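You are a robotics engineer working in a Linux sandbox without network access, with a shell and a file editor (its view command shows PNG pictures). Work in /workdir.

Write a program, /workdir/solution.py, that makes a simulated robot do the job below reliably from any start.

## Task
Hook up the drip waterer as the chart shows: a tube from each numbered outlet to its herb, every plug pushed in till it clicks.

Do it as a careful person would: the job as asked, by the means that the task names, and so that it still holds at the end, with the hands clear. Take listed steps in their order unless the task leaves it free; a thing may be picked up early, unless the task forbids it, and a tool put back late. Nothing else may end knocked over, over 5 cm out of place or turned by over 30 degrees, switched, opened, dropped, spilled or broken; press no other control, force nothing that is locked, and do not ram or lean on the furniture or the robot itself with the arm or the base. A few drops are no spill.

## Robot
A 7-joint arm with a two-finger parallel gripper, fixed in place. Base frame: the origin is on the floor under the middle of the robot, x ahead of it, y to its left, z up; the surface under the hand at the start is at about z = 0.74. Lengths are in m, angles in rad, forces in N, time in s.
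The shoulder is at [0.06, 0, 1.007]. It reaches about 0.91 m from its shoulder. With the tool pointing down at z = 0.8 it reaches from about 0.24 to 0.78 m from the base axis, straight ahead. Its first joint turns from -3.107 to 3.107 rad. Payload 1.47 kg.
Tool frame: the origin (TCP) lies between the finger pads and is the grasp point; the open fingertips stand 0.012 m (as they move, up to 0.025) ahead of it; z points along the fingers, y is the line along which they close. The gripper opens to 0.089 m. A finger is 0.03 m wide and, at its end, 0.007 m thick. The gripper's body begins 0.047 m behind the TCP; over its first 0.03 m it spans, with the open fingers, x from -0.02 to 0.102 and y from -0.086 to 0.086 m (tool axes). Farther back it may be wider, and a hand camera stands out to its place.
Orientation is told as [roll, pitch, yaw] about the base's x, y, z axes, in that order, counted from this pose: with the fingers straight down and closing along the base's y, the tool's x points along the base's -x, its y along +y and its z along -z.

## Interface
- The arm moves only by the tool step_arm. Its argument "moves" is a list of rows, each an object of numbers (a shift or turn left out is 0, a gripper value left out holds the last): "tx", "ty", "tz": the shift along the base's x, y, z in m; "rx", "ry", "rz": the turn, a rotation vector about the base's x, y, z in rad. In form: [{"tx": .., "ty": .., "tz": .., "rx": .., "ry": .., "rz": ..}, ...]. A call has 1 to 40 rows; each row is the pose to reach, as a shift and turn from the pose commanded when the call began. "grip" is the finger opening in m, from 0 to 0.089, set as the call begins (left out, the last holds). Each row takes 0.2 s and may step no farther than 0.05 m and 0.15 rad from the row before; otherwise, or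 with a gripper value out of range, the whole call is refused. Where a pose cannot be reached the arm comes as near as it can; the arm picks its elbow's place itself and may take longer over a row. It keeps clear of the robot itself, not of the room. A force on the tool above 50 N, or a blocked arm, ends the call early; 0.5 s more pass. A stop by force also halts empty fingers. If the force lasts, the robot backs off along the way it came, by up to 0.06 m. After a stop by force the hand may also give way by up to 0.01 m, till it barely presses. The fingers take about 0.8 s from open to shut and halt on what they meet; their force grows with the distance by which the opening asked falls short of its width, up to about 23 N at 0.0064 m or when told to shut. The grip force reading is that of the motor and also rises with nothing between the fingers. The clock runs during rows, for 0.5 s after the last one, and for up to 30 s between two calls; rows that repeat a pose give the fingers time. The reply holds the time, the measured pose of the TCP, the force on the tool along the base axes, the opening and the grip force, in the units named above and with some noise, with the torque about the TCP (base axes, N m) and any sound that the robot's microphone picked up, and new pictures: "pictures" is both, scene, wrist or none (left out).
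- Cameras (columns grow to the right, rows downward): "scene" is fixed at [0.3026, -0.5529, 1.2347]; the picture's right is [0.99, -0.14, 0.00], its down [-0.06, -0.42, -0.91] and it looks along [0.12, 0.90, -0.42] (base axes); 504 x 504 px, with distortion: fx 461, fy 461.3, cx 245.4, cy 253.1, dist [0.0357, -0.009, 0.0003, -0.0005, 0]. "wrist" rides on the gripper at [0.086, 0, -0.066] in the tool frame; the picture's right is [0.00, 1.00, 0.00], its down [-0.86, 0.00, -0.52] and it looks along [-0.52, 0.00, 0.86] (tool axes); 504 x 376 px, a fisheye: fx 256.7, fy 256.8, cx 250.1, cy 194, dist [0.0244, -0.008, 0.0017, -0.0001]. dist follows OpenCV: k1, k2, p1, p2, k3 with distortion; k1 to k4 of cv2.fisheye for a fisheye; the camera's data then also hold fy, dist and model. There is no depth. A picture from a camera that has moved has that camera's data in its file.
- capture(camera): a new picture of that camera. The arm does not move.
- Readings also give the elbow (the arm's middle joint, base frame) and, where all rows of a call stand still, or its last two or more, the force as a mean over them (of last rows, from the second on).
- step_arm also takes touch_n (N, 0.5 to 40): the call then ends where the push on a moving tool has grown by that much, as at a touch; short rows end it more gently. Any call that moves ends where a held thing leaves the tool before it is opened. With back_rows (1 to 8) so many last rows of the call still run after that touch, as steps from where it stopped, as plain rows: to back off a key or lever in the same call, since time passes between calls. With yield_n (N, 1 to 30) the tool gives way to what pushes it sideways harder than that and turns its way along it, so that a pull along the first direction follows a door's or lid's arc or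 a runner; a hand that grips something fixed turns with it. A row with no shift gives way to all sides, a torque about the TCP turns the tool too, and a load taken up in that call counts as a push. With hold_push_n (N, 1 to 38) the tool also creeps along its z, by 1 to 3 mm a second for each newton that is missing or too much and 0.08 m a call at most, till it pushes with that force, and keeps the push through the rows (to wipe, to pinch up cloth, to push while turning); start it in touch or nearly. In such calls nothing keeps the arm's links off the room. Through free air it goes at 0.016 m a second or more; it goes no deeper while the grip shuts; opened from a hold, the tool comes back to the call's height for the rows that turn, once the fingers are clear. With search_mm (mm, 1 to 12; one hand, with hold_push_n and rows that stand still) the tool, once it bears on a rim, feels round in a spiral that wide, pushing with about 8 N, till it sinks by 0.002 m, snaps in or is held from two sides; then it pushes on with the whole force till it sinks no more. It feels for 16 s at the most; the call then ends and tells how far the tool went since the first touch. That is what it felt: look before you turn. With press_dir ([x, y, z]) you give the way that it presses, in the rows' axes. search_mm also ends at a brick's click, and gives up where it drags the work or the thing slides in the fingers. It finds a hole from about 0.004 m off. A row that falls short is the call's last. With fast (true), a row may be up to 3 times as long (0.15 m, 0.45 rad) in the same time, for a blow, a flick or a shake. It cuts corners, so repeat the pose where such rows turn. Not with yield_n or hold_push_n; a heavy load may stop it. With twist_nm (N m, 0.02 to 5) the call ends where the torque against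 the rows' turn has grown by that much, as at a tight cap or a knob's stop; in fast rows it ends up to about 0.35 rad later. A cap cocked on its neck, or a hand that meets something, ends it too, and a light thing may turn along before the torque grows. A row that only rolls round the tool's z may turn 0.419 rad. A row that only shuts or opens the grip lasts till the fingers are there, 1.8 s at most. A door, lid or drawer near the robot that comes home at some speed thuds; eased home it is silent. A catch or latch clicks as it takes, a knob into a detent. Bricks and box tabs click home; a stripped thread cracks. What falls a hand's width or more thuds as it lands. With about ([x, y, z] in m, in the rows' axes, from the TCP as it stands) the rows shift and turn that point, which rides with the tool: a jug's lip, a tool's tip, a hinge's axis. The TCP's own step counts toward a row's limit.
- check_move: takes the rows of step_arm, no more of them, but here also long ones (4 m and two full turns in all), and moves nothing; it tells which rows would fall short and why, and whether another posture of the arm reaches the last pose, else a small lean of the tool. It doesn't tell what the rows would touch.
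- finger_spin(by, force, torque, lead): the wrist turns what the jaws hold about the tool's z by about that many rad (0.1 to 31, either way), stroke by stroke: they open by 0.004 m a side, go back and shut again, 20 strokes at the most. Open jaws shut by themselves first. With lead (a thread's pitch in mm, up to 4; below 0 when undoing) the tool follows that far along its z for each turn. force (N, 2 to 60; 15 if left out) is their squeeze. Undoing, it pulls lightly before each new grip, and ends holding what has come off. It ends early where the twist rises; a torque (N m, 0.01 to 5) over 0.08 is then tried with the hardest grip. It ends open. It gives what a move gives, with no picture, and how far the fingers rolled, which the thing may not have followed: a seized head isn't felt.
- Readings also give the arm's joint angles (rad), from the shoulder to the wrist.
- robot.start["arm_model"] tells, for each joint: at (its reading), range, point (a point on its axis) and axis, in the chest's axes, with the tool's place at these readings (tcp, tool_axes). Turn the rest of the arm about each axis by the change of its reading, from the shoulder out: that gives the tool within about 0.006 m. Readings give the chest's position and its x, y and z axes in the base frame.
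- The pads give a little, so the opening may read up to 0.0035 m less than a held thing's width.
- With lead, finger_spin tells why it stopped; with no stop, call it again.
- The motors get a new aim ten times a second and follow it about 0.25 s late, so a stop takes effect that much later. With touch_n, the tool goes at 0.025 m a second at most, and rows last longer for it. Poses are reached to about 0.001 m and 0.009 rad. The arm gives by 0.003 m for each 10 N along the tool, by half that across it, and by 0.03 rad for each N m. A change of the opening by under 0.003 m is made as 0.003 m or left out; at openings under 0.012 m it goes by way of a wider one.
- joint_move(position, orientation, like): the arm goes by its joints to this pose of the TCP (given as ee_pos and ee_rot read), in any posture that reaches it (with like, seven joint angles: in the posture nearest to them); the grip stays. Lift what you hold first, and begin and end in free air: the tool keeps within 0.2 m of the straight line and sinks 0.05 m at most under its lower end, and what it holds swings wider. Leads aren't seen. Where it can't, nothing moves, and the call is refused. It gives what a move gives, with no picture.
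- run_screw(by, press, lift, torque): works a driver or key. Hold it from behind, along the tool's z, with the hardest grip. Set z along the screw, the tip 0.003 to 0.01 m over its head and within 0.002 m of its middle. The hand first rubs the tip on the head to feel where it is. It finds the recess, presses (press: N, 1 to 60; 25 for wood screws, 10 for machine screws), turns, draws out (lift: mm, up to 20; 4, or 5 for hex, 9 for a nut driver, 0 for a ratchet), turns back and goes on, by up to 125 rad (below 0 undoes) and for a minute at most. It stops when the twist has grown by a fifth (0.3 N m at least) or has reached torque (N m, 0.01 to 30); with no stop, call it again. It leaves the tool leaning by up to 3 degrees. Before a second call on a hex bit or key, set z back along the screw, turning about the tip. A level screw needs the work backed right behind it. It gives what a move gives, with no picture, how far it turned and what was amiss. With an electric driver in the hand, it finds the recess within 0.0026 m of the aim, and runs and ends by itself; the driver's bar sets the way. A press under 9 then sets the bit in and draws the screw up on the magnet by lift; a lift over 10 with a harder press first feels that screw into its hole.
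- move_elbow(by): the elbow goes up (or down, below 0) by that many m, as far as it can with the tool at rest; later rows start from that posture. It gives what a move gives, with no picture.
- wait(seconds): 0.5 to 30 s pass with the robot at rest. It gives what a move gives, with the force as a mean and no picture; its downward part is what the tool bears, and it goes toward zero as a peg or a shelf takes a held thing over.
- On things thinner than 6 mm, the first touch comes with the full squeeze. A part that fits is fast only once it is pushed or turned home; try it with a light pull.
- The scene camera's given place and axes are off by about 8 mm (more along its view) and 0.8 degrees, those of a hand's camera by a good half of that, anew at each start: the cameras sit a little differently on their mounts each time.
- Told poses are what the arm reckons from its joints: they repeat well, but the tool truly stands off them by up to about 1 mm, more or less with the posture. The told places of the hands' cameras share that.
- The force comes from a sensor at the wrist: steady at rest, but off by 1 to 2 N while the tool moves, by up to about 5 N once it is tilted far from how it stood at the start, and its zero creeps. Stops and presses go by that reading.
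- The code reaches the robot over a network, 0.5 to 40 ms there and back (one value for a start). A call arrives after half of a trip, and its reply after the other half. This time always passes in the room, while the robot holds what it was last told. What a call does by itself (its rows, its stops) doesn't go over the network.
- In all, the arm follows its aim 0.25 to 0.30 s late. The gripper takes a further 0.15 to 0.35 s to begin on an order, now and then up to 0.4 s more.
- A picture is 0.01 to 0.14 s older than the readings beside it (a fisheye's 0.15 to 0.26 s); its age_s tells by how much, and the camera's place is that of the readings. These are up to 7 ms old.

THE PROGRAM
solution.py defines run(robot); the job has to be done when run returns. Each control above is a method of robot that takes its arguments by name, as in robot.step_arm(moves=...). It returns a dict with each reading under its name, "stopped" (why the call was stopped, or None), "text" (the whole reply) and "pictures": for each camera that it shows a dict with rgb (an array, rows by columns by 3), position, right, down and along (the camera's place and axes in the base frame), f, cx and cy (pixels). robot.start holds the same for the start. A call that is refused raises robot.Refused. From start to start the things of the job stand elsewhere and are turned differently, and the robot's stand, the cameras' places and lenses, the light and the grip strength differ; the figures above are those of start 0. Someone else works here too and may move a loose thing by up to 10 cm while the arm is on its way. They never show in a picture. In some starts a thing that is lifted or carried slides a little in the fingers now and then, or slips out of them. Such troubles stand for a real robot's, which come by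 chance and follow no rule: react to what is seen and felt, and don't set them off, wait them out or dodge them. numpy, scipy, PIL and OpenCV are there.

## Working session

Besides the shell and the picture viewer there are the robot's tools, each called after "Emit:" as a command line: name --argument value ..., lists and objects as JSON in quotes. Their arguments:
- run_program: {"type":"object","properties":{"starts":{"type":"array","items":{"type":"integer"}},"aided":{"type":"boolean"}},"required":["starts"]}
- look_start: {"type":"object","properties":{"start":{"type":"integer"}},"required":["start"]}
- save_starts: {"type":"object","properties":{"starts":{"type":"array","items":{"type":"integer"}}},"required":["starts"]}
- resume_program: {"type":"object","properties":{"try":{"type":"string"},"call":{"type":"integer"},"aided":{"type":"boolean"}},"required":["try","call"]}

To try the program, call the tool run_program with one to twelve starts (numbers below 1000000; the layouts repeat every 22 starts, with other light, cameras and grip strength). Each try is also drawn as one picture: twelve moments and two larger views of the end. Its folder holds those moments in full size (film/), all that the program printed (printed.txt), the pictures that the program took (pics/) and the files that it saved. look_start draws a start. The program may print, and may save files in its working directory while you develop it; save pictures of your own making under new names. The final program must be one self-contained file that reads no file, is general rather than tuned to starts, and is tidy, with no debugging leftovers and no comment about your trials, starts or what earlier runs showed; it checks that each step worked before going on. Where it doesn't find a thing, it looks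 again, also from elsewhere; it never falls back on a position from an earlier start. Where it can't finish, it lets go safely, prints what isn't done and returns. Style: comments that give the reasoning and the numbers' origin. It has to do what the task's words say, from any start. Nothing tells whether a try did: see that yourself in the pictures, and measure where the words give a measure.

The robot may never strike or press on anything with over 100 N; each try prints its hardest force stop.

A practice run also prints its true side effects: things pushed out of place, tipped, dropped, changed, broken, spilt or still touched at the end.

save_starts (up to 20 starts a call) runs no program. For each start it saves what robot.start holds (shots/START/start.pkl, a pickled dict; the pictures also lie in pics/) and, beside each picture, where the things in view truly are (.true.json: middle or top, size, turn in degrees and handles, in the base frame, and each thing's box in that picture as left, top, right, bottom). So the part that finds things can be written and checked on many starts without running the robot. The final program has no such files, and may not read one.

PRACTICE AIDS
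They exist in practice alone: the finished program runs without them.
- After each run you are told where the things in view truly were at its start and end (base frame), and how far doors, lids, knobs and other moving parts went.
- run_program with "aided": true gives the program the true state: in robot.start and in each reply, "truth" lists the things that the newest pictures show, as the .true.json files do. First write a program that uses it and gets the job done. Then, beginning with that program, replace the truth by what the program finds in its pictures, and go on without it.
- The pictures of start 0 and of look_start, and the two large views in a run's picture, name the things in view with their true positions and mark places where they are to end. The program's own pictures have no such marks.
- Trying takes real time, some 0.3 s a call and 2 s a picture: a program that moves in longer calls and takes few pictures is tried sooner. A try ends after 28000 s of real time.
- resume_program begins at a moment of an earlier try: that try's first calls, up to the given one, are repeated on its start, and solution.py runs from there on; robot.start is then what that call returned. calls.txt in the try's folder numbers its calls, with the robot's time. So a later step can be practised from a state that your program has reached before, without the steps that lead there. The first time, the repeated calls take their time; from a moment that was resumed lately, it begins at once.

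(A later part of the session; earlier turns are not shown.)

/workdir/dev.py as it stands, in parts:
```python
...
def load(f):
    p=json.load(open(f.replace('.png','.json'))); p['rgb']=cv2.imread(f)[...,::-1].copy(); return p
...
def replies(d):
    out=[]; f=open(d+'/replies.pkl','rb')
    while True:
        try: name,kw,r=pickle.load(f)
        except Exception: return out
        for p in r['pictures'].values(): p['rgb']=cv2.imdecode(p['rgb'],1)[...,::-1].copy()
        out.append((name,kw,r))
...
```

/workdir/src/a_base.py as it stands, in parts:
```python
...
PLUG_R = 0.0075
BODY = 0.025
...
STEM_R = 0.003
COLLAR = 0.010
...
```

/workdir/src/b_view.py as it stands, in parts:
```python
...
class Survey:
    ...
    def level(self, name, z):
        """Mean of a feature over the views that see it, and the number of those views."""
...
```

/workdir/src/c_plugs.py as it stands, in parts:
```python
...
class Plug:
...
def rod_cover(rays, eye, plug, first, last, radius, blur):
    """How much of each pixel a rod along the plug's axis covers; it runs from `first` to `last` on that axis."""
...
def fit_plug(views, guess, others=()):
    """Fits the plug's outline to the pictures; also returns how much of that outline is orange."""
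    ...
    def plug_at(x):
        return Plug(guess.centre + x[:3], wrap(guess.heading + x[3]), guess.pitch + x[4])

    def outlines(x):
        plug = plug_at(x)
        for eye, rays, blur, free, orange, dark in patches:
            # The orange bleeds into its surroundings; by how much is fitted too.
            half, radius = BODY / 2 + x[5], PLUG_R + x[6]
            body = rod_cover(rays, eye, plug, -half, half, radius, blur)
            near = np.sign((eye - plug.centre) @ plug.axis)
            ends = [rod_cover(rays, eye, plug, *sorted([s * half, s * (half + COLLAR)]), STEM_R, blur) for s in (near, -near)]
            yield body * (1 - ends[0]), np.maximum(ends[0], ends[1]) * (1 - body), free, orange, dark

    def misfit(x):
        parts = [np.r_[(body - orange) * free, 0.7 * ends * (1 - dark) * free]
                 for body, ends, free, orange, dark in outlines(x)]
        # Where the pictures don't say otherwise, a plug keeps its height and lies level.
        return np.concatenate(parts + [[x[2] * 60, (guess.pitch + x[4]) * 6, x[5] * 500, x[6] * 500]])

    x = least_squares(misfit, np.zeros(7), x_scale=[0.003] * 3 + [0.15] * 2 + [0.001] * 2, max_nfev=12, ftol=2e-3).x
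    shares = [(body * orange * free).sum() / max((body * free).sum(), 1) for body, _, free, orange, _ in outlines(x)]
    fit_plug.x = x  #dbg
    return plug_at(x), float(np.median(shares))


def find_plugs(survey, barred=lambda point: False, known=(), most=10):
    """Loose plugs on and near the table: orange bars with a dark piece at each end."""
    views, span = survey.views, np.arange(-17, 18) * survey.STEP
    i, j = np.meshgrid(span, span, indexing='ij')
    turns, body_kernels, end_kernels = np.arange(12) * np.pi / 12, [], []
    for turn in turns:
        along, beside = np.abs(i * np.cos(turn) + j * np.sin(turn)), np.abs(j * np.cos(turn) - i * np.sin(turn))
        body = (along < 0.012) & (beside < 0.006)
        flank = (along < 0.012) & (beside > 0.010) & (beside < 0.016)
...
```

```bash
cd /workdir && cat tl.py t7.py t4.py t2.py rp.py mont.py; ls runs | tail -20; ls v
```

```text
from dev import *
core(globals())
np.set_printoptions(precision=3,suppress=True,linewidth=200)
D=pickle.load(open('v/surv.pkl','rb'))
def views_of(key):
    V=[]
    for r in D[key]['replies']:
        r=dict(r); p=dict(r['pictures']['wrist']); p['rgb']=cv2.imdecode(p['rgb'],1)[...,::-1].copy(); r['pictures']=dict(wrist=p); V.append(View(r,D[key]['mount']))
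    return V
def scene(key):
    V=views_of(key); fw=np.mean([v.axes[:,0] for v in V],0); h=bearing(fw)+np.pi/2
    mid=[v for v in V][2:4]; row=Frame(np.mean([v.pos for v in V],0)+0.07*ahead(h)+.025*left_of(h),h)
    boxes=make_boxes(); assert find_boxes(V,row,boxes); row=Frame(boxes[0].frame.origin,h)
    S=Survey(V,row); plugs=[]
    for b in boxes:
        for s in b.sockets:
            s.plugged=unexplained_orange(V,s.seated_plug(),[])>.6
            if s.plugged: plugs.append(s.seated_plug())
    plugs+=find_plugs(S,lambda p:min(b.distance(p) for b in boxes)<.004,plugs,10-len(plugs))
    return V,row,boxes,S,plugs
from tl import *
for key in D:
    if key[1]!='c' or key[2]>330: continue
    V=views_of(key); v=V[-1]; c=at_height(v.pos,TABLE+PLUG_R); h=bearing(v.tool_axes[:,0])
    out=[]
    for hh in (h,):
        p,sh=fit_plug(V,Plug(c,hh)); p,sh=fit_plug(V,p)
        out.append((sh,Frame(c,h).to_local(p.centre)*1000-[0,0,740],p.pitch/DEG))
    print(key,'%.2f'%out[0][0],out[0][1].round(1),'%.1f'%out[0][2],fit_plug.x[5:]*1000)
from dev import *
core(globals())
np.set_printoptions(precision=2,suppress=True,linewidth=200)
BODY=0.025; STEM=0.012
def outline(plug, eye):
    axis=plug.axis; side=np.cross(axis,eye-plug.centre); side/=norm(side); top=np.cross(side,axis)
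    pts,out=[],[]
    for s,r,ys in ((BODY/2+STEM,0.002,(0,0.0006,0.0012)),(BODY/2,PLUG_R,(0.0043,0.005,0.0057,0.0064)),(-BODY/2,PLUG_R,(0.0053,0.0058,0.0063))):
        c=plug.centre+s*axis; far=-np.tanh(50*(eye-c)@axis*np.sign(s)/norm(eye-c))
        for y in np.r_[ys,np.negative(ys)]:
            pts.append(c+y*side+far*np.sqrt(r*r-y*y)*top); out.append(np.sign(s)*axis)
    for s,r in ((0.017,.003),(.019,.003),(.021,.003),(0.011,PLUG_R),(.0103,PLUG_R),(.0096,PLUG_R)):
        for k in (-1,1): pts.append(plug.centre+s*axis+k*r*side); out.append(k*side)
    return np.array(pts),np.array(out)
def fit(view,sh,lean,PRI=1):
    ax=view.tool_axes
    def plug_at(x):
        a=ax@[np.cos(lean+x[3]),0,np.sin(lean+x[3])]
        a0=ax@[np.cos(lean),0,np.sin(lean)]
        return Plug(view.tool_pos+ax@sh+x[0]*a0+x[1]*ax[:,1]+x[2]*np.cross(a0,ax[:,1])-a*BODY/2,bearing(a),np.arcsin(a[2]))
    img=cv2.GaussianBlur((view.rgb/view.wood).min(-1).astype(np.float32),(0,0),.7)
    def steps(P,out): return view.sample(img,P+.0004*out)-view.sample(img,P-.0004*out)
    p=plug_at(np.zeros(4)); pts,out=outline(p,view.pos)
    S=np.array(list(itertools.product(np.arange(-.01,.0101,.0004),np.arange(-.002,.0021,.0004),[0],[0])))
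    P=pts+(S[:,:1]*p.axis+S[:,1:2]*ax[:,1])[:,None]
    x=S[np.clip(view.sample(img,P+.0007*out)-view.sample(img,P-.0007*out),0,.4).mean(1).argmax()]
    for reach in (.0015,.001):
        pts,out=outline(plug_at(x),view.pos)
        t=np.arange(-reach,reach+1e-6,.0001)
        st=steps(pts[:,None]+t[:,None]*out[:,None],out[:,None])
        w=np.maximum(st-.7*st.max(1,keepdims=True),0)+1e-9
        off=(w*t).sum(1)/w.sum(1); q=np.clip(st.max(1)/.3,0,1)
        E=view.project(pts+off[:,None]*out); N=view.project(pts+.001*out)-view.project(pts); N/=norm(N)[:,None]
        def mis(x): return np.r_[((view.project(outline(plug_at(x),view.pos)[0])-E)*N).sum(1)*q/.3,PRI*x[2]/.004,PRI*x[3]/.15]
        r=least_squares(mis,x,loss='soft_l1',x_scale=[.001]*3+[.03]); x=r.x
    return x,r.fun[:-2]*.3,q,plug_at(x)
if __name__=='__main__':
  H=pickle.load(open('v/holds2.pkl','rb')); h=None; R=[]
  for d,n,g,r in pickle.load(open('v/inhand.pkl','rb')):
    if g: h=H.get((d,n)); continue
    if not h: continue
    v=View(r,h['mount']); x,res,q,p=fit(v,h['sh'],h['plean'],.3); R.append(res)
    print(d,n,'lean %.0f z %.1f'%(h['plean']/DEG,(h['z']-TABLE)*1e3),'shift',x[:3]*1e3,'height %.1f'%((h['z']-TABLE-x[2])*1e3),'pitch %.1f (told %.1f)'%(-x[3]/DEG,h['pitch']/DEG),'rms %.2f'%np.sqrt((res**2).mean()),q.mean().round(2))
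  print(np.median(R,0))
  h=pickle.load(open('v/holds.pkl','rb'))
  for d,k in (('023',20),('024',44)):
    for n,(name,kw,r) in enumerate(replies(f'runs/{d}_start22')):
      if n and n%3==1 and 'wrist' in r['pictures']:
        v=View(r,h[k]['mount']); x,res,q,p=fit(v,h[k]['sh'],h[k]['lean'],.3)
        t=[t for t in r['truth'] if t['name']=='tube plug' and norm(np.array(t['centre'])-p.centre)<.04][0]
        print(d,n,x[:3]*1e3,'pitch %.1f'%(p.pitch/DEG),t['tilt'],(p.centre-t['centre'])*1e3,'rms %.2f'%np.sqrt((res**2).mean()),q.mean().round(2))
from dev import build
import sys
s=build().replace('def run(robot):','def run_(robot):')+'''
def exp(robot):
    import pickle
    H=min(pickle.load(open('/workdir/v/holds.pkl','rb')).values(),key=lambda h:abs(h['clock']-robot.start['clock']))
    arm=Arm(robot); hold=Hold.__new__(Hold); hold.shoulder,hold.lean=H['sh'],H['lean']; F=Frame(H['mouth'],H['h']); way=ahead(H['h']); roll=arm.pose.roll
    def sh(): return (F.axes@(arm.pos+arm.axes@hold.shoulder-H['mouth'])*1000).round(2)
    def tr():
        arm.shift([0,0,0],pictures='wrist')
        for t in arm.reply.get('truth') or []:
            if t['name']=='tube plug' and norm(np.array(t['centre'])-arm.pos)<.04: return t['centre'],t['tilt']
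    p=lambda d,dz:hold.pose_for(H['mouth']+way*d+UP*dz,H['h'],roll)
    arm.move(p(-.018,.018),pace=.01)
    for tn,pace in ((1,.0005),(1,.0005),(1.5,.0005),(1,.001),(2,.001)):
        arm.move(p(-.007,.0175),pace=.01,rest=1); tare=arm.force
        arm.shift(-UP*.009,rows=int(.009/pace),touch_n=tn)
        print(tn,pace,sh(),(F.axes@(arm.force-tare)).round(1),arm.reply['stopped'][:18] if arm.reply['stopped'] else None,tr())
    arm.move(p(-.007,.0165),pace=.01,rest=1); tare=arm.force
    for k in range(9):
        arm.shift(-UP*.0006,rest=1); print(sh(),(F.axes@(arm.force-tare)).round(2))
        if (arm.force-tare)[2]>3: break
    print(tr())
def run(robot):
    import sys; sys.path.insert(0,'/workdir')
    import dev; dev.devrun(globals(),robot,exp)
'''
open('solution.py','w').write(s)
from dev import *
core(globals()); run_=run
def replay(d,upto=10**9):
    "re-runs the program on a recorded try; returns the job"
    R=Replay(d,upto); box=[]
    def fn(robot):
        box.append(Job(robot)); box[0].work()
    try: devrun(globals(),R,fn)
    except Replay.End as e: print('replay end',e)
    return box[0]
import sys,cv2,numpy as np
def mont(files,cols,out,scale=1,labels=None):
    ims=[cv2.imread(f) if isinstance(f,str) else f for f in files]
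    ims=[cv2.resize(i,None,fx=scale,fy=scale,interpolation=cv2.INTER_CUBIC if scale>1 else cv2.INTER_AREA) for i in ims]
    h=max(i.shape[0] for i in ims);w=max(i.shape[1] for i in ims)
    rows=(len(ims)+cols-1)//cols
    M=np.zeros((rows*h,cols*w,3),np.uint8)
    for k,i in enumerate(ims):
        i=i.copy()
        if labels: cv2.putText(i,str(labels[k]),(3,14),0,0.5,(255,0,255),1)
        M[k//cols*h:k//cols*h+i.shape[0],k%cols*w:k%cols*w+i.shape[1]]=i
    cv2.imwrite(out,M)
if __name__=='__main__':
    mont(sys.argv[4:],int(sys.argv[2]),sys.argv[1],float(sys.argv[3]),[f.split('/')[-1] for f in sys.argv[4:]])
016_start22
016_start25
016_start31
016_start36
016_start37
016_start38
016_start39
016_start41
017_start0
018_start0
019_start22
019_start41
020_start22
020_start41
021_start22
021_start41
022_start22
023_start22
024_start22
025_start22
a.png
b.png
holds.pkl
holds2.pkl
inhand.pkl
m22.png
m41.png
s1.png
s2.png
surv.pkl
w1.png
w2.png
```

View /workdir/start0/pics/000_scene.png

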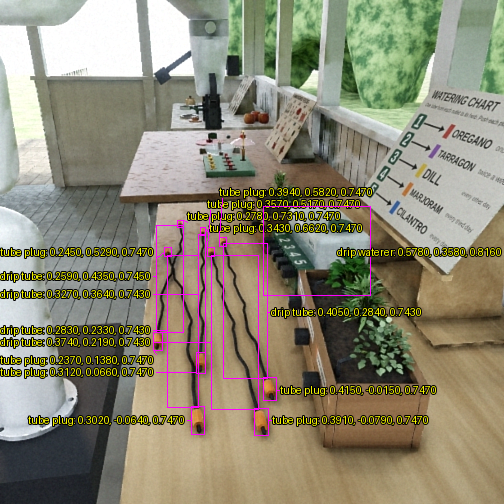

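```bash
cd /workdir && ls runs/021_start22 runs/021_start41 | head -80; grep -v '^  #' runs/021_start22/log.txt | head -120
```

```text
runs/021_start22:
calls.txt
film
film.png
log.txt
map01.png
map02.png
map03.png
map04.png
map05.png
map06.png
map07.png
map08.png
map09.png
map10.png
map11.png
map12.png
map13.png
map14.png
map15.png
map16.png
map17.png
map18.png
map19.png
map20.png
map21.png
map22.png
map23.png
map24.png
map25.png
map26.png
map27.png
map28.png
map29.png
map30.png
map31.png
pics
printed.txt
replies.pkl
solution.py

runs/021_start41:
calls.txt
film
film.png
log.txt
map01.png
map02.png
map03.png
map04.png
map05.png
map06.png
map07.png
map08.png
map09.png
map10.png
map11.png
map12.png
map13.png
map14.png
map15.png
map16.png
map17.png
pics
printed.txt
replies.pkl
solution.py
mount [ 0.0017  0.0045  0.0128 -0.001   0.     -0.0003]
stock 1 [[1.05], [1.19], [1.17, 0.44]] [([0.001, -0.003], 3.7), ([-0.018, -0.314], -6.8), ([-0.023, 0.259], 4.0)]
   links [(43, 217, ''), (44, 338, ''), (48, 334, ''), (44, 217, ''), (47, 244, '')]
== next the herb of outlet 5 [-0.069 -0.37   0.746] 0.0
close 0.8865 [-0.0007  0.0019  0.0012] 0.7475 -0.5204 -3.7329
free 0.024 (np.float64(18.0), np.float64(0.0), np.float64(0.2861738595188883))
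touch [ 0.0001  0.0005 -0.0006] stopped in row 9: the force on the tool changed by as much as was asked; the commanded pose now lies on the row's line, as far along as the tool got
cube 0.29 [-0.0008 -0.      0.    ]
cube 0.52 [-0.0004 -0.      0.    ]
enter [-0.0099 -0.0005 -0.0007] [ 2.4 -0.6  0.6] None
give up a plug did not click into the herb of outlet 5
SETBACK a plug did not click into the herb of outlet 5
stock 2 [[1.05], [1.18], [1.17, 0.39, 0.42]] [([0.0, -0.003], 3.8), ([-0.018, -0.314], -6.7), ([-0.024, 0.259], 4.1)]
   links [(30, 345, ''), (35, 24, ''), (27, 185, ''), (36, 185, ''), (50, 24, '')]
== next the herb of outlet 1 [-0.209  0.373  0.746] 0.0
close 0.8857 [-0.0014  0.0006  0.0019] 0.7476 -1.6109 -2.9579
free 0.03 (np.float64(32.0), np.float64(0.0), np.float64(0.5631146604422613))
touch [-0.0005 -0.0004 -0.0005] stopped in row 9: the force on the tool changed by as much as was asked; the commanded pose now lies on the row's line, as far along as the tool got
cube 0.24 [-0.0005 -0.0005  0.    ]
cube 0.53 [0.0002 0.0009 0.    ]
enter [-0.0097 -0.0001 -0.0005] [-4.6 -2.6  1. ] None
give up a plug did not click into the herb of outlet 1
SETBACK a plug did not click into the herb of outlet 1
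stock 3 [[1.04], [1.2, 0.38], [1.15, 0.45]] [([0.0, -0.003], 3.7), ([-0.019, -0.314], -6.8), ([-0.024, 0.259], 3.9)]
   links [(33, 28, ''), (30, 28, ''), (26, 85, ''), (90, 100, ''), (32, 85, '')]
== next the herb of outlet 5 [-0.249 -0.247  0.746] 0.0
close 0.8795 [-0.0012  0.0003  0.0057] 0.7517 1.5311 -5.2656
free 0.03 (np.float64(39.0), np.float64(-9.0), np.float64(0.249885173930932))
SETBACK a plug could not be gripped where it lay
stock 4 [[1.04], [1.18], [1.16, 0.33, 0.42]] [([0.001, -0.003], 3.8), ([-0.018, -0.314], -6.8), ([-0.025, 0.26], 4.3)]
   links [(34, 31, ''), (27, 83, ''), (34, 31, ''), (35, 83, ''), (86, 99, '')]
== next the herb of outlet 1 [-0.066  0.273  0.747] 0.0
close 0.8936 [-0.0004 -0.0005  0.0004] 0.7475 -1.1128 -4.748
free 0.03 (np.float64(18.0), np.float64(0.0), np.float64(0.5679462628952456))
touch [-0.0001 -0.0002 -0.0007] stopped in row 9: the force on the tool changed by as much as was asked; the commanded pose now lies on the row's line, as far along as the tool got
cube 0.24 [-0.0003 -0.0005  0.    ]
cube 0.51 [0.0001 0.0007 0.    ]
enter [-0.0092 -0.0002  0.0002] [-4.7 -1.7  1. ] None
twist [-0.0067  0.0002 -0.0003] [ 0.4  0.7 -0.8] None
twist [-0.0051  0.0007 -0.0007] [-4.5 -1.6  0.6] None
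twist [-0.0033  0.0007 -0.0008] [-7.5 -2.6  1.2] None
twist [-0.0013  0.0006 -0.0006] [-7.2 -2.1  1.4] None
twist [ 0.0004  0.0005 -0.0008] [-6.5 -1.8  1.4] snap
stock 5 [[1.05], [1.2], [1.14, 0.42, 0.3]] [([0.001, -0.003], 3.7), ([-0.018, -0.314], -6.9), ([-0.023, 0.259], 4.3)]
   links [(41, 30, 'S'), (26, 1, ''), (200, 1, ''), (31, 30, ''), (35, 40, '')]
== next outlet 1 [-0.093 -0.27   0.748] 1.0
rearrange False 0 [(np.float64(0.65), None, None), (np.float64(1.69), 11, array([-0.03,  0.12,  0.  ]))]
close 0.9048 [-0.0012  0.001  -0.0013] 0.7465 0.4885 -4.8881
touch [-0.0001  0.0004  0.0009] None
by top [-0.0374 -0.0387  0.    ] -15.5241
stock 6 [[1.04], [1.19], [1.12, 0.39]] [([0.0, -0.003], 3.7), ([-0.018, -0.314], -6.8), ([-0.024, 0.259], 4.3)]
   links [(33, 45, 'S'), (161, 15, ''), (26, 15, ''), (27, 45, ''), (31, 104, '')]
== next outlet 1 [-0.13  -0.308  0.747] 0.0
close 0.8933 [-0.0013  0.0007 -0.0006] 0.7464 0.4375 -2.3799
free 0.029 (np.float64(18.0), np.float64(0.0), np.float64(0.2382164164385159))
touch [ 0.0007  0.0006 -0.0007] stopped in row 10: the force on the tool changed by as much as was asked; the commanded pose now lies on the row's line, as far along as the tool got
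cube 0.24 [0.0003 0.001  0.    ]
cube 0.46 [-0.0012 -0.0007  0.    ]
enter [-0.0103  0.0005 -0.0004] [-0.7  0.1  0.5] None
give up a plug did not click into outlet 1
SETBACK a plug did not click into outlet 1
stock 7 [[1.1], [1.21], [1.19, 0.41]] [([0.001, -0.003], 3.8), ([-0.019, -0.314], -6.8), ([-0.023, 0.259], 4.3)]
   links [(55, 41, 'S'), (200, 52, ''), (27, 41, ''), (25, 114, ''), (32, 83, '')]
== next outlet 1 [-0.034 -0.01   0.737] 1.0
rearrange False 0 [(np.float64(1.08), 3, array([ 0.   , -0.105,  0.   ])), (np.float64(1.56), 25, array([0.015, 0.045, 0.   ]))]
by tube [0.4103 0.3382 0.7439] [ 0.    -0.105  0.   ] 0.6141 0.0
touch [-0.0002  0.0003 -0.0004] stopped in row 9: the force on the tool changed by as much as was asked; the commanded pose now lies on the row's line, as far along as the tool got
stock 8 [[1.04], [1.2], [1.12, 0.41]] [([0.001, -0.003], 3.7), ([-0.018, -0.314], -6.8), ([-0.024, 0.259], 4.3)]
   links [(35, 45, 'S'), (30, 71, ''), (158, 71, ''), (33, 45, ''), (29, 137, '')]
== next outlet 1 [-0.045 -0.208  0.746] 0.0
close 0.8983 [-0.0014  0.0001  0.0005] 0.7469 0.6341 -3.0465
free 0.03 (np.float64(18.0), np.float64(0.0), np.float64(0.30339562792738584))
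touch [-0.0003  0.0012 -0.0004] stopped in row 9: the force on the tool changed by as much as was asked; the commanded pose now lies on the row's line, as far along as the tool got
cube 0.24 [-0.0002  0.0007  0.    ]
cube 0.51 [-0.0001 -0.0006  0.    ]
enter [-0.0101 -0.0001 -0.0001] [-0.4  0.3 -0.1] None
give up a plug did not click into outlet 1
SETBACK a plug did not click into outlet 1
stock 9 [[1.05], [1.19, 0.36], [1.14, 0.46]] [([0.001, -0.003], 3.7), ([-0.018, -0.314], -6.8), ([-0.024, 0.259], 4.3)]
   links [(77, 16, 'S'), (200, 15, ''), (28, 15, ''), (25, 63, ''), (35, 60, '')]
== next outlet 1 [-0.073  0.111  0.747] 0.0
close 0.8957 [-0.0009  0.0001  0.0011] 0.7476 -1.0935 -7.2437
free 0.03 (np.float64(18.0), np.float64(0.0), np.float64(0.42867373380478346))
touch [-0.0002  0.0001 -0.0006] stopped in row 8: the force on the tool changed by as much as was asked; the commanded pose now lies on the row's line, as far along as the tool got
cube 0.17 [0.0008 0.0005 0.    ]
give up a box is no longer where it was
SETBACK a box is no longer where it was
stock 10 [[1.09], [1.19], [1.19, 0.35, 0.45]] [([0.001, -0.003], 3.7), ([-0.018, -0.314], -6.8), ([-0.023, 0.259], 4.3)]
   links [(46, 30, 'S'), (200, 30, ''), (30, 30, ''), (26, 69, ''), (39, 55, '')]
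== next outlet 1 [-0.056  0.082  0.745] 0.0
close 0.8894 [-0.0012 -0.0004  0.0036] 0.7486 -1.9781 -7.7792
free 0.03 (np.float64(18.0), np.float64(0.0), np.float64(0.4186602708909337))
touch [ 0.0005  0.0002 -0.0003] stopped in row 9: the force on the tool changed by as much as was asked; the commanded pose now lies on the row's line, as far along as the tool got
cube 0.2 [-0.0012  0.0002  0.    ]
give up a box is no longer where it was
SETBACK a box is no longer where it was
stock 11 [[1.09], [1.2], [1.19, 0.32, 0.4]] [([0.001, -0.003], 3.7), ([-0.019, -0.314], -6.9), ([-0.023, 0.259], 4.3)]
   links [(42, 58, 'S'), (200, 41, ''), (31, 41, ''), (27, 71, ''), (36, 72, '')]
== next outlet 1 [-0.054  0.08   0.745] 0.0
close 0.8838 [-0.0013 -0.0003  0.0031] 0.7481 -0.1338 -8.3497
free 0.03 (np.float64(18.0), np.float64(0.0), np.float64(0.4185160487241304))
touch [-0.0003  0.0002 -0.0006] stopped in row 10: the force on the tool changed by as much as was asked; the commanded pose now lies on the row's line, as far along as the tool got
cube 0.19 [-0.0015  0.0007  0.    ]
give up a box is no longer where it was
SETBACK a box is no longer where it was
stock 12 [[1.09], [1.19, 0.35], [1.19, 0.43, 0.42]] [([0.001, -0.003], 3.8), ([-0.019, -0.314], -7.0), ([-0.023, 0.259], 4.4)]
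   links [(41, 52, 'S'), (200, 42, ''), (30, 42, ''), (27, 100, ''), (39, 73, '')]
== next outlet 1 [-0.049  0.061  0.745] 0.0
close 0.8773 [-0.0013 -0.0006  0.0033] 0.7482 -0.9816 -6.5962
free 0.03 (np.float64(18.0), np.float64(0.0), np.float64(0.4091133294363658))
touch [ 0.0005 -0.0008 -0.0006] stopped in row 9: the force on the tool changed by as much as was asked; the commanded pose now lies on the row's line, as far along as the tool got
cube 0.2 [-0.0015  0.0003  0.    ]
give up a box is no longer where it was
SETBACK a box is no longer where it was
stock 13 [[1.05], [1.19], [1.15, 0.4]] [([0.001, -0.003], 3.7), ([-0.019, -0.314], -6.9), ([-0.023, 0.259], 4.4)]
   links [(44, 119, 'S'), (25, 136, ''), (200, 59, ''), (29, 59, ''), (31, 90, '')]
== next outlet 1 [-0.07  -0.011  0.745] 0.0
close 0.8801 [-0.0015  0.0007  0.0013] 0.7467 -0.1821 -7.6316
free 0.03 (np.float64(18.0), np.float64(0.0), np.float64(0.3565266984828308))
touch [-0.0002  0.0006 -0.0004] stopped in row 10: the force on the tool changed by as much as was asked; the commanded pose now lies on the row's line, as far along as the tool got
```

```bash
cd /workdir && python - <<'E'
import re
s=open('src/c_plugs.py').read()
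old=s[s.index("    def outlines(x):"):s.index("def find_plugs(")]
new='''    def outlines(x):
        plug = plug_at(x)
        for eye, rays, blur, free, orange, dark in patches:
            body = rod_cover(rays, eye, plug, -half, half, PLUG_R + 0.0004, blur)
            near = 1 if (eye - guess.centre) @ guess.axis > 0 else -1
            ends = [rod_cover(rays, eye, plug, *sorted([s * half, s * (half + COLLAR)]), STEM_R, blur) for s in (near, -near)]
            yield body * (1 - ends[0]), np.maximum(ends[0], ends[1]) * (1 - body), free, orange, dark

    def misfit(x):
        parts = [np.r_[(body - orange) * free, 0.7 * ends * (1 - dark) * free]
                 for body, ends, free, orange, dark in outlines(x)]
        # Where the pictures don't say otherwise, a plug keeps its height and lies level.
        return np.concatenate(parts + [[x[2] * 60, (guess.pitch + x[4]) * 6]])

    half = BODY / 2 + 0.0008    # the orange bleeds into its surroundings by about a pixel
    scale = np.array([0.003] * 3 + [0.15] * 2)
    x = (least_squares(lambda y: misfit((y - 1) * scale), np.ones(5), diff_step=0.01, max_nfev=12, ftol=2e-3).x - 1) * scale
    shares = [(body * orange * free).sum() / max((body * free).sum(), 1) for body, _, free, orange, _ in outlines(x)]
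    return plug_at(x), float(np.median(shares))


'''
s=s.replace(old,new); open('src/c_plugs.py','w').write(s)
s=open('t7.py').read().replace(",fit_plug.x[5:]*1000",""); open('t7.py','w').write(s)
E
python t7.py
```

```text
('22', 'c', 13) 0.86 [-3.6 -3.2  6.6] -2.8
('22', 'c', 37) 0.86 [0.7 2.2 6.9] -1.6
('22', 'c', 60) 0.08 [ -6.  -12.3 -65.6] -0.9
('22', 'c', 69) 0.87 [-1.3  0.5  6.8] -1.0
('22', 'c', 93) 0.88 [-1.7 -3.7  5.6] -1.8
('22', 'c', 110) 0.87 [-0.9 -3.9  5.6] -2.2
('22', 'c', 156) 0.87 [-1.8 -3.   5.8] -0.7
('22', 'c', 180) 0.87 [-3.2  0.4  6.8] -2.6
('22', 'c', 204) 0.87 [-3.2  0.1  7.8] -3.0
('22', 'c', 228) 0.86 [-3.5  0.   7.1] -1.9
('22', 'c', 252) 0.85 [-3.4 -0.2  6.9] -1.6
('22', 'c', 274) 0.86 [-3.7 -0.3  5.3] -2.5
('22', 'c', 298) 0.87 [-2.6 -0.1  7. ] -1.0
('22', 'c', 322) 0.87 [-2.9 -0.4  6.5] -1.3
('41', 'c', 12) 0.89 [-7.  -3.   5.1] -1.5
('41', 'c', 35) 0.88 [ -9.7 -12.8   4.1] -4.8
('41', 'c', 58) 0.08 [  -4.3   -6.9 -220.6] -0.8
('41', 'c', 81) 0.88 [-6.7 -3.8  3.6] 0.2
('41', 'c', 105) 0.88 [-6.8 -1.3  6.9] -1.7
('41', 'c', 128) 0.88 [-8.3 -8.7  4.8] -2.4
('41', 'c', 162) 0.05 [  -9.5  -14.3 -135. ] -4.9
('41', 'c', 194) 0.87 [-7.  -4.2  5.3] -1.1
('41', 'c', 215) 0.87 [-7.  -2.4  6.4] -5.5
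('41', 'c', 241) 0.87 [-8.7 -3.3  7.2] -5.3
('41', 'c', 267) 0.87 [-7.1 -2.3  3.4] -7.2
```

```bash
cd /workdir && cat runs/025_start22/printed.txt | cut -c1-200 | head -40; grep -n "touch_n" runs/025_start22/log.txt | cut -c1-220 | head; grep -v '^  #' runs/021_start41/log.txt | grep -v 'stock\|links' | cut -c1-160 | head -70
```

```text
1 0.0005 [-6.95 -0.64 15.39] [ 0.1 -0.5  0.5] stopped in row 8:  ([0.45, 0.554, 0.816], 90)
1 0.0005 [-6.64  0.38 15.16] [0.  0.  0.8] stopped in row 6:  ([0.45, 0.555, 0.816], 90)
1.5 0.0005 [-6.99 -0.36 15.06] [-0.1 -0.3  0. ] stopped in row 7:  ([0.449, 0.555, 0.816], 90)
1 0.001 [-7.46  0.34 14.99] [-0.1 -0.1  0.8] stopped in row 5:  ([0.449, 0.555, 0.816], 91)
2 0.001 [-6.65  0.27 14.46] [0.3 0.3 0.7] stopped in row 5:  ([0.45, 0.555, 0.816], 91)
[-6.6  -0.19 16.89] [-0.21 -0.19  0.1 ]
[-6.79 -0.08 15.69] [0.01 0.1  0.2 ]
[-6.49 -0.1  14.69] [ 0.02  0.3  -0.2 ]
[-6.59 -0.09 14.79] [-0.09  0.21  0.1 ]
[-6.43  0.07 14.55] [-0.3   0.02  1.6 ]
[-6.44 -0.03 14.55] [0.11 0.19 1.8 ]
[-6.84 -0.61 13.91] [0.12 0.29 2.6 ]
[-7.03 -0.49 13.01] [-0.19  0.21  3.  ]
[-7.03 -0.49 13.01] [0.01 0.1  3.  ]
([0.45, 0.554, 0.815], 95)
3:  #3 step n18 {'touch_n': 1}  t142/7 [0.4329, 0.5526, 0.8394] F [0.0, 0.5, -1.1] o 0.0144 j [1.6, 0.8, -0.7, 1.7, -0.1, 0.6, 1.2]  stopped in row 8: the force on the tool changed by as much as was asked; the commanded 
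6:  #6 step n18 {'touch_n': 1}  t146/12 [0.4333, 0.5538, 0.8394] F [0.1, 0.7, -1.1] o 0.0144 j [1.6, 0.8, -0.7, 1.7, -0.1, 0.6, 1.2]  stopped in row 6: the force on the tool changed by as much as was asked; the commanded
9:  #9 step n18 {'touch_n': 1.5}  t149/18 [0.433, 0.5531, 0.8393] F [-0.2, 0.4, -1.6] o 0.0144 j [1.6, 0.8, -0.7, 1.7, -0.1, 0.6, 1.2]  stopped in row 7: the force on the tool changed by as much as was asked; the command
12:  #12 step n9 {'touch_n': 1}  t152/23 [0.4323, 0.5538, 0.839] F [0.0, 0.6, -1.4] o 0.0144 j [1.6, 0.8, -0.7, 1.7, -0.1, 0.6, 1.2]  stopped in row 5: the force on the tool changed by as much as was asked; the commanded
15:  #15 step n9 {'touch_n': 2}  t156/28 [0.4333, 0.5537, 0.8387] F [0.2, 0.6, -1.1] o 0.0144 j [1.6, 0.8, -0.6, 1.7, -0.1, 0.6, 1.2]  stopped in row 5: the force on the tool changed by as much as was asked; the commande
mount [ 0.0046 -0.0005 -0.0018 -0.0013 -0.0065  0.005 ]
== next the herb of outlet 5 [-0.085 -0.375  0.746] 0.0
close 0.9067 [ 0.0025  0.0011 -0.0001] 0.7464 1.962 -9.039
free 0.03 (np.float64(18.0), np.float64(0.0), np.float64(0.27440714552488293))
touch [-0.0004 -0.0004 -0.0004] stopped in row 9: the force on the tool changed by as much as was asked; the commanded pose now lies on the row's line, as far a
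cube 0.26 [0.0002 0.0008 0.    ]
cube 0.48 [ 0.0003 -0.0007  0.    ]
enter [-0.0148  0.0006 -0.0006] [-0.3  0.   0.2] None
give up a plug did not click into the herb of outlet 5
SETBACK a plug did not click into the herb of outlet 5
== next the herb of outlet 5 [-0.127 -0.438  0.746] 0.0
close 0.9055 [ 0.0028  0.0009 -0.0012] 0.7451 -0.5729 -6.4158
free 0.03 (np.float64(18.0), np.float64(0.0), np.float64(0.2371963013480904))
touch [-0.0004 -0.0007 -0.0003] stopped in row 9: the force on the tool changed by as much as was asked; the commanded pose now lies on the row's line, as far a
cube 0.24 [0.     0.0002 0.    ]
cube 0.43 [ 0.0001 -0.0002  0.    ]
enter [-0.0149  0.0001 -0.0005] [ 0.7 -1.5  0.9] None
give up a plug did not click into the herb of outlet 5
SETBACK a plug did not click into the herb of outlet 5
== next the herb of outlet 5 [-0.018 -0.248  0.747] 0.0
close 0.8866 [ 0.0002 -0.0005  0.0035] 0.7504 -0.2222 -4.9311
free 0.03 (np.float64(25.0), np.float64(0.0), np.float64(0.2442941656365834))
touch [-0.0001 -0.0004 -0.0003] stopped in row 9: the force on the tool changed by as much as was asked; the commanded pose now lies on the row's line, as far a
cube 0.21 [ 0.0025 -0.      0.    ]
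cube 0.41 [-0.0029  0.      0.    ]
enter [-0.0106  0.0003 -0.0005] [-0.3  0.1  0.4] None
give up a plug did not click into the herb of outlet 5
SETBACK a plug did not click into the herb of outlet 5
== next the herb of outlet 5 [-0.122 -0.321  0.746] 0.0
close 0.9002 [ 0.0023  0.0013 -0.0017] 0.7441 2.1344 4.5723
free 0.03 (np.float64(18.0), np.float64(0.0), np.float64(0.24035826139763047))
touch [ 0.0001 -0.0001 -0.0006] stopped in row 9: the force on the tool changed by as much as was asked; the commanded pose now lies on the row's line, as far a
cube 0.32 [-0.001  0.001  0.   ]
cube 0.51 [ 0.0016 -0.0007  0.    ]
enter [-0.0105  0.0002 -0.0008] [ 2.6 -0.3 -1.5] None
give up a plug did not click into the herb of outlet 5
SETBACK a plug did not click into the herb of outlet 5
== next the herb of outlet 1 [-0.229  0.305  0.746] 0.0
close 0.9077 [ 0.0004 -0.0012  0.0016] 0.7475 -1.3846 -4.325
free 0.03 (np.float64(18.0), np.float64(0.0), np.float64(0.47906496799471676))
touch [ 0.0003  0.0003 -0.0005] stopped in row 9: the force on the tool changed by as much as was asked; the commanded pose now lies on the row's line, as far a
cube 0.26 [ 0.0013 -0.0025  0.    ]
cube 0.57 [0.0002 0.0016 0.    ]
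enter [-0.0077  0.0008 -0.0006] [-5.2 -0.7  1. ] None
twist [-0.0069  0.0006 -0.0008] [-0.4 -0.3 -0.9] None
twist [-0.0042  0.0007 -0.0009] [-6.1 -1.1  1.8] None
twist [-0.002   0.0007 -0.0008] [-6.9 -0.9  2.1] None
twist [ 0.0001  0.0006 -0.0007] [-5.2 -1.1  0.7] snap
== next outlet 1 [-0.146 -0.256  0.746] 0.0
close 0.9028 [0.0019 0.0012 0.0002] 0.7459 0.9731 0.0629
free 0.0275 (np.float64(18.0), np.float64(-9.0), np.float64(0.2578318782598118))
touch [-0.0001 -0.0002 -0.0009] stopped in row 9: the force on the tool changed by as much as was asked; the commanded pose now lies on the row's line, as far a
cube 0.24 [-0.      0.0008  0.    ]
cube 0.4 [ 0.0009 -0.0009  0.    ]
enter [-0.0112  0.0002 -0.0006] [ 0.4  0.  -0.5] None
give up a plug did not click into outlet 1
SETBACK a plug did not click into outlet 1
== next outlet 1 [0.01  0.027 0.748] 1.0
rearrange False 0 []
SETBACK a plug lies where the hand can reach neither it nor its tube
== next outlet 1 [-0.199 -0.267  0.746] 0.0
close 0.8777 [0.0013 0.0001 0.0074] 0.7533 0.9432 -4.5495
free 0.03 (np.float64(18.0), np.float64(-9.0), np.float64(0.21763773231356076))
SETBACK a plug could not be gripped where it lay
== next outlet 1 [0.007 0.029 0.755] 1.0
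rearrange False 0 []
SETBACK a plug lies where the hand can reach neither it nor its tube
== next outlet 1 [-0.199 -0.267  0.745] 1.0
rearrange False 1 [(np.float64(2.28), 3, array([ 0.045, -0.03 ,  0.   ])), (np.float64(2.29), 8, array([ 0.045, -0.045,  0.   ]))]
by tube [ 0.1219 -0.2347  0.7428] [ 0.045 -0.03   0.   ] 0.8829 -0.001
```

```bash
cd /workdir && sed -n 1,45p runs/021_start22/log.txt | cut -c1-230; python - <<'E'
from dev import *
r=replies('runs/025_start22')
print(r[4][2]['text']); print(r[4][2].keys())
E
```

```text
  #1 step n20 {'grip': 0.089}  t5/3 [0.3873, 0.2335, 1.1225] F [-0.1, -0.1, -0.1] o 0.0888 j [1.0, -0.4, -0.3, 2.0, -0.1, 1.4, -0.0]  
  #2 step n8 {'grip': 0.089} PIC t7/5 [0.3753, 0.2859, 1.1178] F [-0.1, 0.3, -0.7] o 0.0888 j [0.9, -0.3, -0.1, 2.0, -0.2, 1.3, 0.9]  
  #3 step n7 {'grip': 0.089} PIC t9/7 [0.3937, 0.1049, 1.0983] F [0.0, 0.5, 0.0] o 0.0888 j [0.8, -0.5, -0.4, 2.1, -0.2, 1.4, 0.5]  
  #4 step n12 {'grip': 0.089} PIC t12/10 [0.3836, 0.4975, 1.098] F [-0.3, 0.3, 0.1] o 0.0888 j [1.1, 0.4, -0.1, 1.1, -0.0, 1.6, 1.0]  
  #5 step n5 {'grip': 0.089} PIC t15/14 [0.3699, 0.5624, 1.0236] F [-0.1, 0.5, -0.4] o 0.0888 j [1.2, 0.6, -0.1, 1.1, -0.1, 1.4, 1.1]  
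  #6 step n5 {'grip': 0.089} PIC t17/15 [0.3046, 0.5755, 1.0006] F [0.2, 0.5, -1.6] o 0.0888 j [1.5, 0.4, -0.2, 1.5, -0.4, 1.1, 1.5]  
  #7 step n7 {'grip': 0.089} PIC t19/17 [0.2391, 0.3869, 0.9954] F [0.1, 0.3, -2.2] o 0.0888 j [1.5, -0.2, -0.1, 2.3, -0.8, 1.1, 1.8]  
  #8 step n8 {'grip': 0.089} PIC t21/20 [0.4334, 0.306, 1.0318] F [0.0, 0.5, 0.3] o 0.0888 j [1.4, -0.0, -0.7, 1.9, -0.0, 1.3, 0.7]  
  #9 step n7 {'grip': 0.089} PIC t23/22 [0.3829, 0.1332, 1.0035] F [-0.2, 0.1, -1.4] o 0.0888 j [1.1, -0.9, -0.5, 2.7, -0.8, 1.0, 1.0]  
  #10 step n6 {'grip': 0.089} PIC t25/24 [0.4248, -0.0243, 1.0287] F [-0.2, 0.4, -0.1] o 0.0888 j [1.1, -0.8, -0.9, 2.3, -0.6, 1.4, 0.5]  
mount [ 0.0017  0.0045  0.0128 -0.001   0.     -0.0003]
stock 1 [[1.05], [1.19], [1.17, 0.44]] [([0.001, -0.003], 3.7), ([-0.018, -0.314], -6.8), ([-0.023, 0.259], 4.0)]
   links [(43, 217, ''), (44, 338, ''), (48, 334, ''), (44, 217, ''), (47, 244, '')]
  #11 step n13 {'grip': 0.089} PIC t40/46 [0.498, 0.3561, 1.1619] F [-0.1, 0.4, -3.5] o 0.0888 j [1.3, -0.2, -0.3, 2.0, -1.1, 0.9, 1.5]  
== next the herb of outlet 5 [-0.069 -0.37   0.746] 0.0
  #12 step n20 {'grip': 0.089} PIC t45/50 [0.4949, 0.0504, 0.888] F [-1.0, 6.1, 3.5] o 0.0892 j [0.9, 0.0, -0.6, 2.2, -0.4, 0.9, 2.0]  
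  #13 step n4 {'grip': 0.089} PIC t46/52 [0.4144, 0.0454, 0.8835] F [0.5, 0.6, -0.7] o 0.0888 j [1.0, -0.2, -0.7, 2.5, -0.5, 1.0, 2.2]  
close 0.8865 [-0.0007  0.0019  0.0012] 0.7475 -0.5204 -3.7329
free 0.024 (np.float64(18.0), np.float64(0.0), np.float64(0.2861738595188883))
  #14 step n6 {'grip': 0.021}  t48/54 [0.4158, -0.0008, 0.8837] F [0.5, 0.9, -0.8] o 0.0211 j [0.9, -0.3, -0.7, 2.5, -0.6, 1.0, 2.1]  
  #15 step n5   t50/55 [0.4162, -0.0011, 0.7779] F [0.7, 0.8, -0.8] o 0.0211 j [0.9, 0.1, -0.7, 2.6, -0.5, 0.6, 2.1]  
  #16 step n10 {'touch_n': 3}  t52/56 [0.4161, -0.0001, 0.7686] F [0.4, 0.4, -0.1] o 0.0211 j [0.9, 0.1, -0.7, 2.6, -0.5, 0.5, 2.1]  stopped in row 9: the force on the tool changed by as much as was asked; the commanded pose now l
touch [ 0.0001  0.0005 -0.0006] stopped in row 9: the force on the tool changed by as much as was asked; the commanded pose now lies on the row's line, as far along as the tool got
  #17 step n1   t53/57 [0.4163, -0.0001, 0.7696] F [0.5, 0.6, -0.3] o 0.0211 j [0.9, 0.1, -0.7, 2.6, -0.5, 0.5, 2.1]  
  #18 step n1 {'grip': 0.0} PIC t54/59 [0.4164, -0.0001, 0.7697] F [0.6, 0.6, -0.5] o 0.0153 j [0.9, 0.1, -0.7, 2.6, -0.5, 0.5, 2.1]  
  #19 step n20 {'touch_n': 8} PIC t67/89 [0.3975, 0.1615, 0.8667] F [0.1, 0.3, -1.3] o 0.0148 j [1.2, -0.4, -0.7, 2.7, -0.8, 0.6, 1.3]  
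cube 0.29 [-0.0008 -0.      0.    ]
  #20 step n7 {'touch_n': 6} PIC t70/100 [0.4411, 0.1557, 0.8227] F [-0.2, 0.5, -1.2] o 0.0148 j [1.3, -0.1, -0.9, 2.6, -0.6, 0.3, 1.1]  
cube 0.52 [-0.0004 -0.      0.    ]
  #21 step n7 {'touch_n': 6}  t72/105 [0.4466, 0.155, 0.8229] F [2.2, -0.1, -0.6] o 0.0148 j [1.3, -0.0, -0.9, 2.6, -0.6, 0.3, 1.0]  stopped in row 6: the force on the tool changed by as much as was asked; the commanded pose now l
enter [-0.0099 -0.0005 -0.0007] [ 2.4 -0.6  0.6] None
  #22 step n7   t74/113 [0.4155, 0.1588, 0.8229] F [0.3, 0.4, -1.1] o 0.0148 j [1.2, -0.1, -0.8, 2.7, -0.8, 0.4, 1.2]  
give up a plug did not click into the herb of outlet 5
  #23 step n6 {'touch_n': 8}  t77/120 [0.4153, 0.1586, 0.8737] F [0.4, 0.4, -0.6] o 0.0148 j [1.2, -0.3, -0.8, 2.7, -0.7, 0.6, 1.2]  
  #24 step n6 {'touch_n': 8}  t79/127 [0.4232, 0.2154, 0.8743] F [0.2, -0.1, -0.5] o 0.0148 j [1.4, -0.2, -0.9, 2.6, -0.6, 0.5, 0.9]  
  #25 step n20 {'touch_n': 4}  t84/145 [0.423, 0.2147, 0.7746] F [0.0, 0.2, -0.5] o 0.0148 j [1.2, 0.2, -0.7, 2.7, -0.1, 0.0, 0.5]  
  #26 step n1 {'touch_n': 4}  t85/147 [0.4234, 0.2158, 0.7706] F [-0.1, 0.3, -0.3] o 0.0148 j [1.2, 0.2, -0.6, 2.7, -0.1, 0.0, 0.5]  
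  #27 step n1 {'grip': 0.022000000000000002}  t86/152 [0.4233, 0.2159, 0.7706] F [0.0, 0.5, -0.8] o 0.022 j [1.2, 0.2, -0.6, 2.7, -0.1, 0.0, 0.5]  
  #28 step n7   t88/158 [0.4232, 0.2153, 0.9696] F [-0.1, 0.3, -0.5] o 0.022 j [1.5, -0.5, -0.8, 2.4, -0.7, 0.9, 0.9]  
  #29 step n3   t89/162 [0.4231, 0.2153, 0.9996] F [-0.1, 0.3, -0.8] o 0.022 j [1.5, -0.6, -0.8, 2.4, -0.6, 1.0, 0.8]  
SETBACK a plug did not click into the herb of outlet 5
  #30 step n8 {'grip': 0.089} PIC t91/170 [0.4248, -0.0243, 1.029] F [0.3, 0.5, 0.0] o 0.0888 j [1.2, -0.8, -0.9, 2.2, -0.6, 1.5, 0.5]  
  #31 step n6 {'grip': 0.089} PIC t93/176 [0.3827, 0.1334, 1.0028] F [0.2, 0.3, -1.4] o 0.0888 j [1.1, -0.9, -0.5, 2.7, -0.8, 1.1, 1.1]  
  #32 step n7 {'grip': 0.089} PIC t95/180 [0.4337, 0.3066, 1.0317] F [0.0, 0.1, -0.1] o 0.0888 j [1.5, -0.0, -0.8, 1.9, -0.0, 1.3, 0.7]  
  #33 step n8 {'grip': 0.089} PIC t97/183 [0.2388, 0.3859, 0.996] F [0.4, 0.4, -2.3] o 0.0888 j [1.7, -0.3, -0.2, 2.3, -0.8, 1.1, 1.8]  
clock: 142.8
ee_pos: [0.4329, 0.5526, 0.8394]
ee_rot: [0.002, 0.559, -3.065]
wrist_force: [0.1, 0.7, -1.4]
mean force: [-0.11, 0.77, -1.24]
moment: [-0.09, -0.15, -0.05]
opening: 0.0144
finger_force: 24.4
joint angles: [1.618, 0.754, -0.658, 1.677, -0.113, 0.553, 1.178]
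elbow: [0.081, 0.2321, 1.1918]
joints allow a turn about the tool's z of: [2.443, -4.712]
chest position: [0.0, 0.0001, 1.0071]
chest axes: [[1.0, 0.0, 0.0], [0.0, 1.0, 0.0], [0.0, 0.0, 1.0]]
dict_keys(['stopped', 'text', 'clock', 'ee_pos', 'ee_rot', 'wrist_force', 'mean force', 'moment', 'opening', 'finger_force', 'joint angles', 'elbow', "joints allow a turn about the tool's z of", 'chest position', 'chest axes', 'truth', 'pictures'])
```

```bash
cd /workdir && python - <<'E'
import json,pickle
t=json.load(open('shots/0/pics/000_scene.true.json'))
for x in t['things']: print({k:v for k,v in x.items() if k!='box'})
r=pickle.load(open('shots/0/start.pkl','rb'))
print([ (j['range']) for j in r['arm_model']['joints']] if 'joints' in r['arm_model'] else r['arm_model'])
E
cat runs/021_start22/printed.txt | tail -20
```

```text
{'name': 'drip tube', 'centre': [0.283, 0.233, 0.743], 'corners': [[0.248, 0.507, 0.747], [0.301, -0.043, 0.747], [0.301, -0.043, 0.747], [0.248, 0.507, 0.747]], 'top_z': 0.747}
{'name': 'tube plug', 'centre': [0.245, 0.529, 0.747], 'size': [0.015, 0.015, 0.047], 'yaw': 9.0, 'tilt': 90, 'foot_top_z': [0.74, 0.755]}
{'name': 'tube plug', 'centre': [0.302, -0.064, 0.747], 'size': [0.015, 0.015, 0.047], 'yaw': -176.0, 'tilt': 90, 'foot_top_z': [0.74, 0.755]}
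{'name': 'drip tube', 'centre': [0.259, 0.435, 0.745], 'corners': [[0.237, 0.159, 0.747], [0.237, 0.159, 0.747], [0.279, 0.71, 0.747], [0.279, 0.71, 0.747]], 'top_z': 0.749}
{'name': 'tube plug', 'centre': [0.278, 0.731, 0.747], 'size': [0.015, 0.015, 0.047], 'yaw': 3.0, 'tilt': 90, 'foot_top_z': [0.738, 0.756]}
{'name': 'tube plug', 'centre': [0.237, 0.138, 0.747], 'size': [0.015, 0.015, 0.047], 'yaw': -180.0, 'tilt': 90, 'foot_top_z': [0.738, 0.756]}
{'name': 'drip tube', 'centre': [0.327, 0.364, 0.743], 'corners': [[0.313, 0.088, 0.747], [0.313, 0.088, 0.747], [0.342, 0.641, 0.747], [0.342, 0.641, 0.747]], 'top_z': 0.747}
{'name': 'tube plug', 'centre': [0.343, 0.662, 0.747], 'size': [0.015, 0.015, 0.047], 'yaw': -3.0, 'tilt': 90, 'foot_top_z': [0.74, 0.755]}
{'name': 'tube plug', 'centre': [0.312, 0.066, 0.747], 'size': [0.015, 0.015, 0.047], 'yaw': 177.0, 'tilt': 90, 'foot_top_z': [0.74, 0.755]}
{'name': 'drip tube', 'centre': [0.374, 0.219, 0.743], 'corners': [[0.358, 0.495, 0.747], [0.39, -0.058, 0.747], [0.39, -0.058, 0.747], [0.358, 0.495, 0.747]], 'top_z': 0.747}
{'name': 'tube plug', 'centre': [0.357, 0.517, 0.747], 'size': [0.015, 0.015, 0.047], 'yaw': 3.0, 'tilt': 90, 'foot_top_z': [0.74, 0.755]}
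{'name': 'tube plug', 'centre': [0.391, -0.079, 0.747], 'size': [0.015, 0.015, 0.047], 'yaw': -176.0, 'tilt': 90, 'foot_top_z': [0.74, 0.755]}
{'name': 'drip tube', 'centre': [0.405, 0.284, 0.743], 'corners': [[0.395, 0.561, 0.747], [0.415, 0.007, 0.747], [0.415, 0.007, 0.747], [0.395, 0.561, 0.747]], 'top_z': 0.747}
{'name': 'tube plug', 'centre': [0.394, 0.582, 0.747], 'size': [0.015, 0.015, 0.047], 'yaw': 2.0, 'tilt': 90, 'foot_top_z': [0.74, 0.755]}
{'name': 'tube plug', 'centre': [0.415, -0.015, 0.747], 'size': [0.015, 0.015, 0.047], 'yaw': -177.0, 'tilt': 90, 'foot_top_z': [0.74, 0.755]}
{'name': 'drip waterer', 'centre': [0.578, 0.358, 0.816], 'size': [0.21, 0.184, 0.152], 'yaw': -86.0, 'tilt': 0, 'foot_top_z': [0.74, 0.892]}
{'at': [0.90303, 0.06545, 0.01449, 1.5893, -0.00087, 1.48772, -2.22407], 'range': [[-3.05433, 3.05433], [-2.02458, 2.05949], [-3.05433, 3.05433], [-0.05236, 3.15905], [-3.05433, 3.05433], [-1.65806, 3.10669], [-3.05433, 3.05433]], 'point': [[0.06, 0.0, 0.0], [0.06, 0.0, 0.0], [0.0719, 0.015, 0.2924], [0.1037, 0.0566, 0.2889], [0.3152, 0.3328, 0.3375], [0.3152, 0.3328, 0.3375], [0.3613, 0.3931, 0.2404]], 'axis': [[0.0, 0.0, 1.0], [-0.7852, 0.6193, 0.0], [0.0405, 0.0513, 0.9979], [-0.794, 0.6079, 0.0009], [0.6057, 0.7913, -0.0838], [-0.7941, 0.6078, 0.0001], [-0.0006, -0.0005, -1.0]], 'slides': [False, False, False, False, False, False, False], 'tcp': [0.3612, 0.393, 0.0906], 'tool_axes': [[-1.0, 0.0, 0.0006], [0.0, 1.0, -0.0005], [-0.0006, -0.0005, -1.0]]}
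Not done: the tube from outlet 2 to its herb.
Not done: the tube from outlet 3 to its herb.
Not done: the tube from outlet 4 to its herb.
Not done: the tube from outlet 5 to its herb.
```

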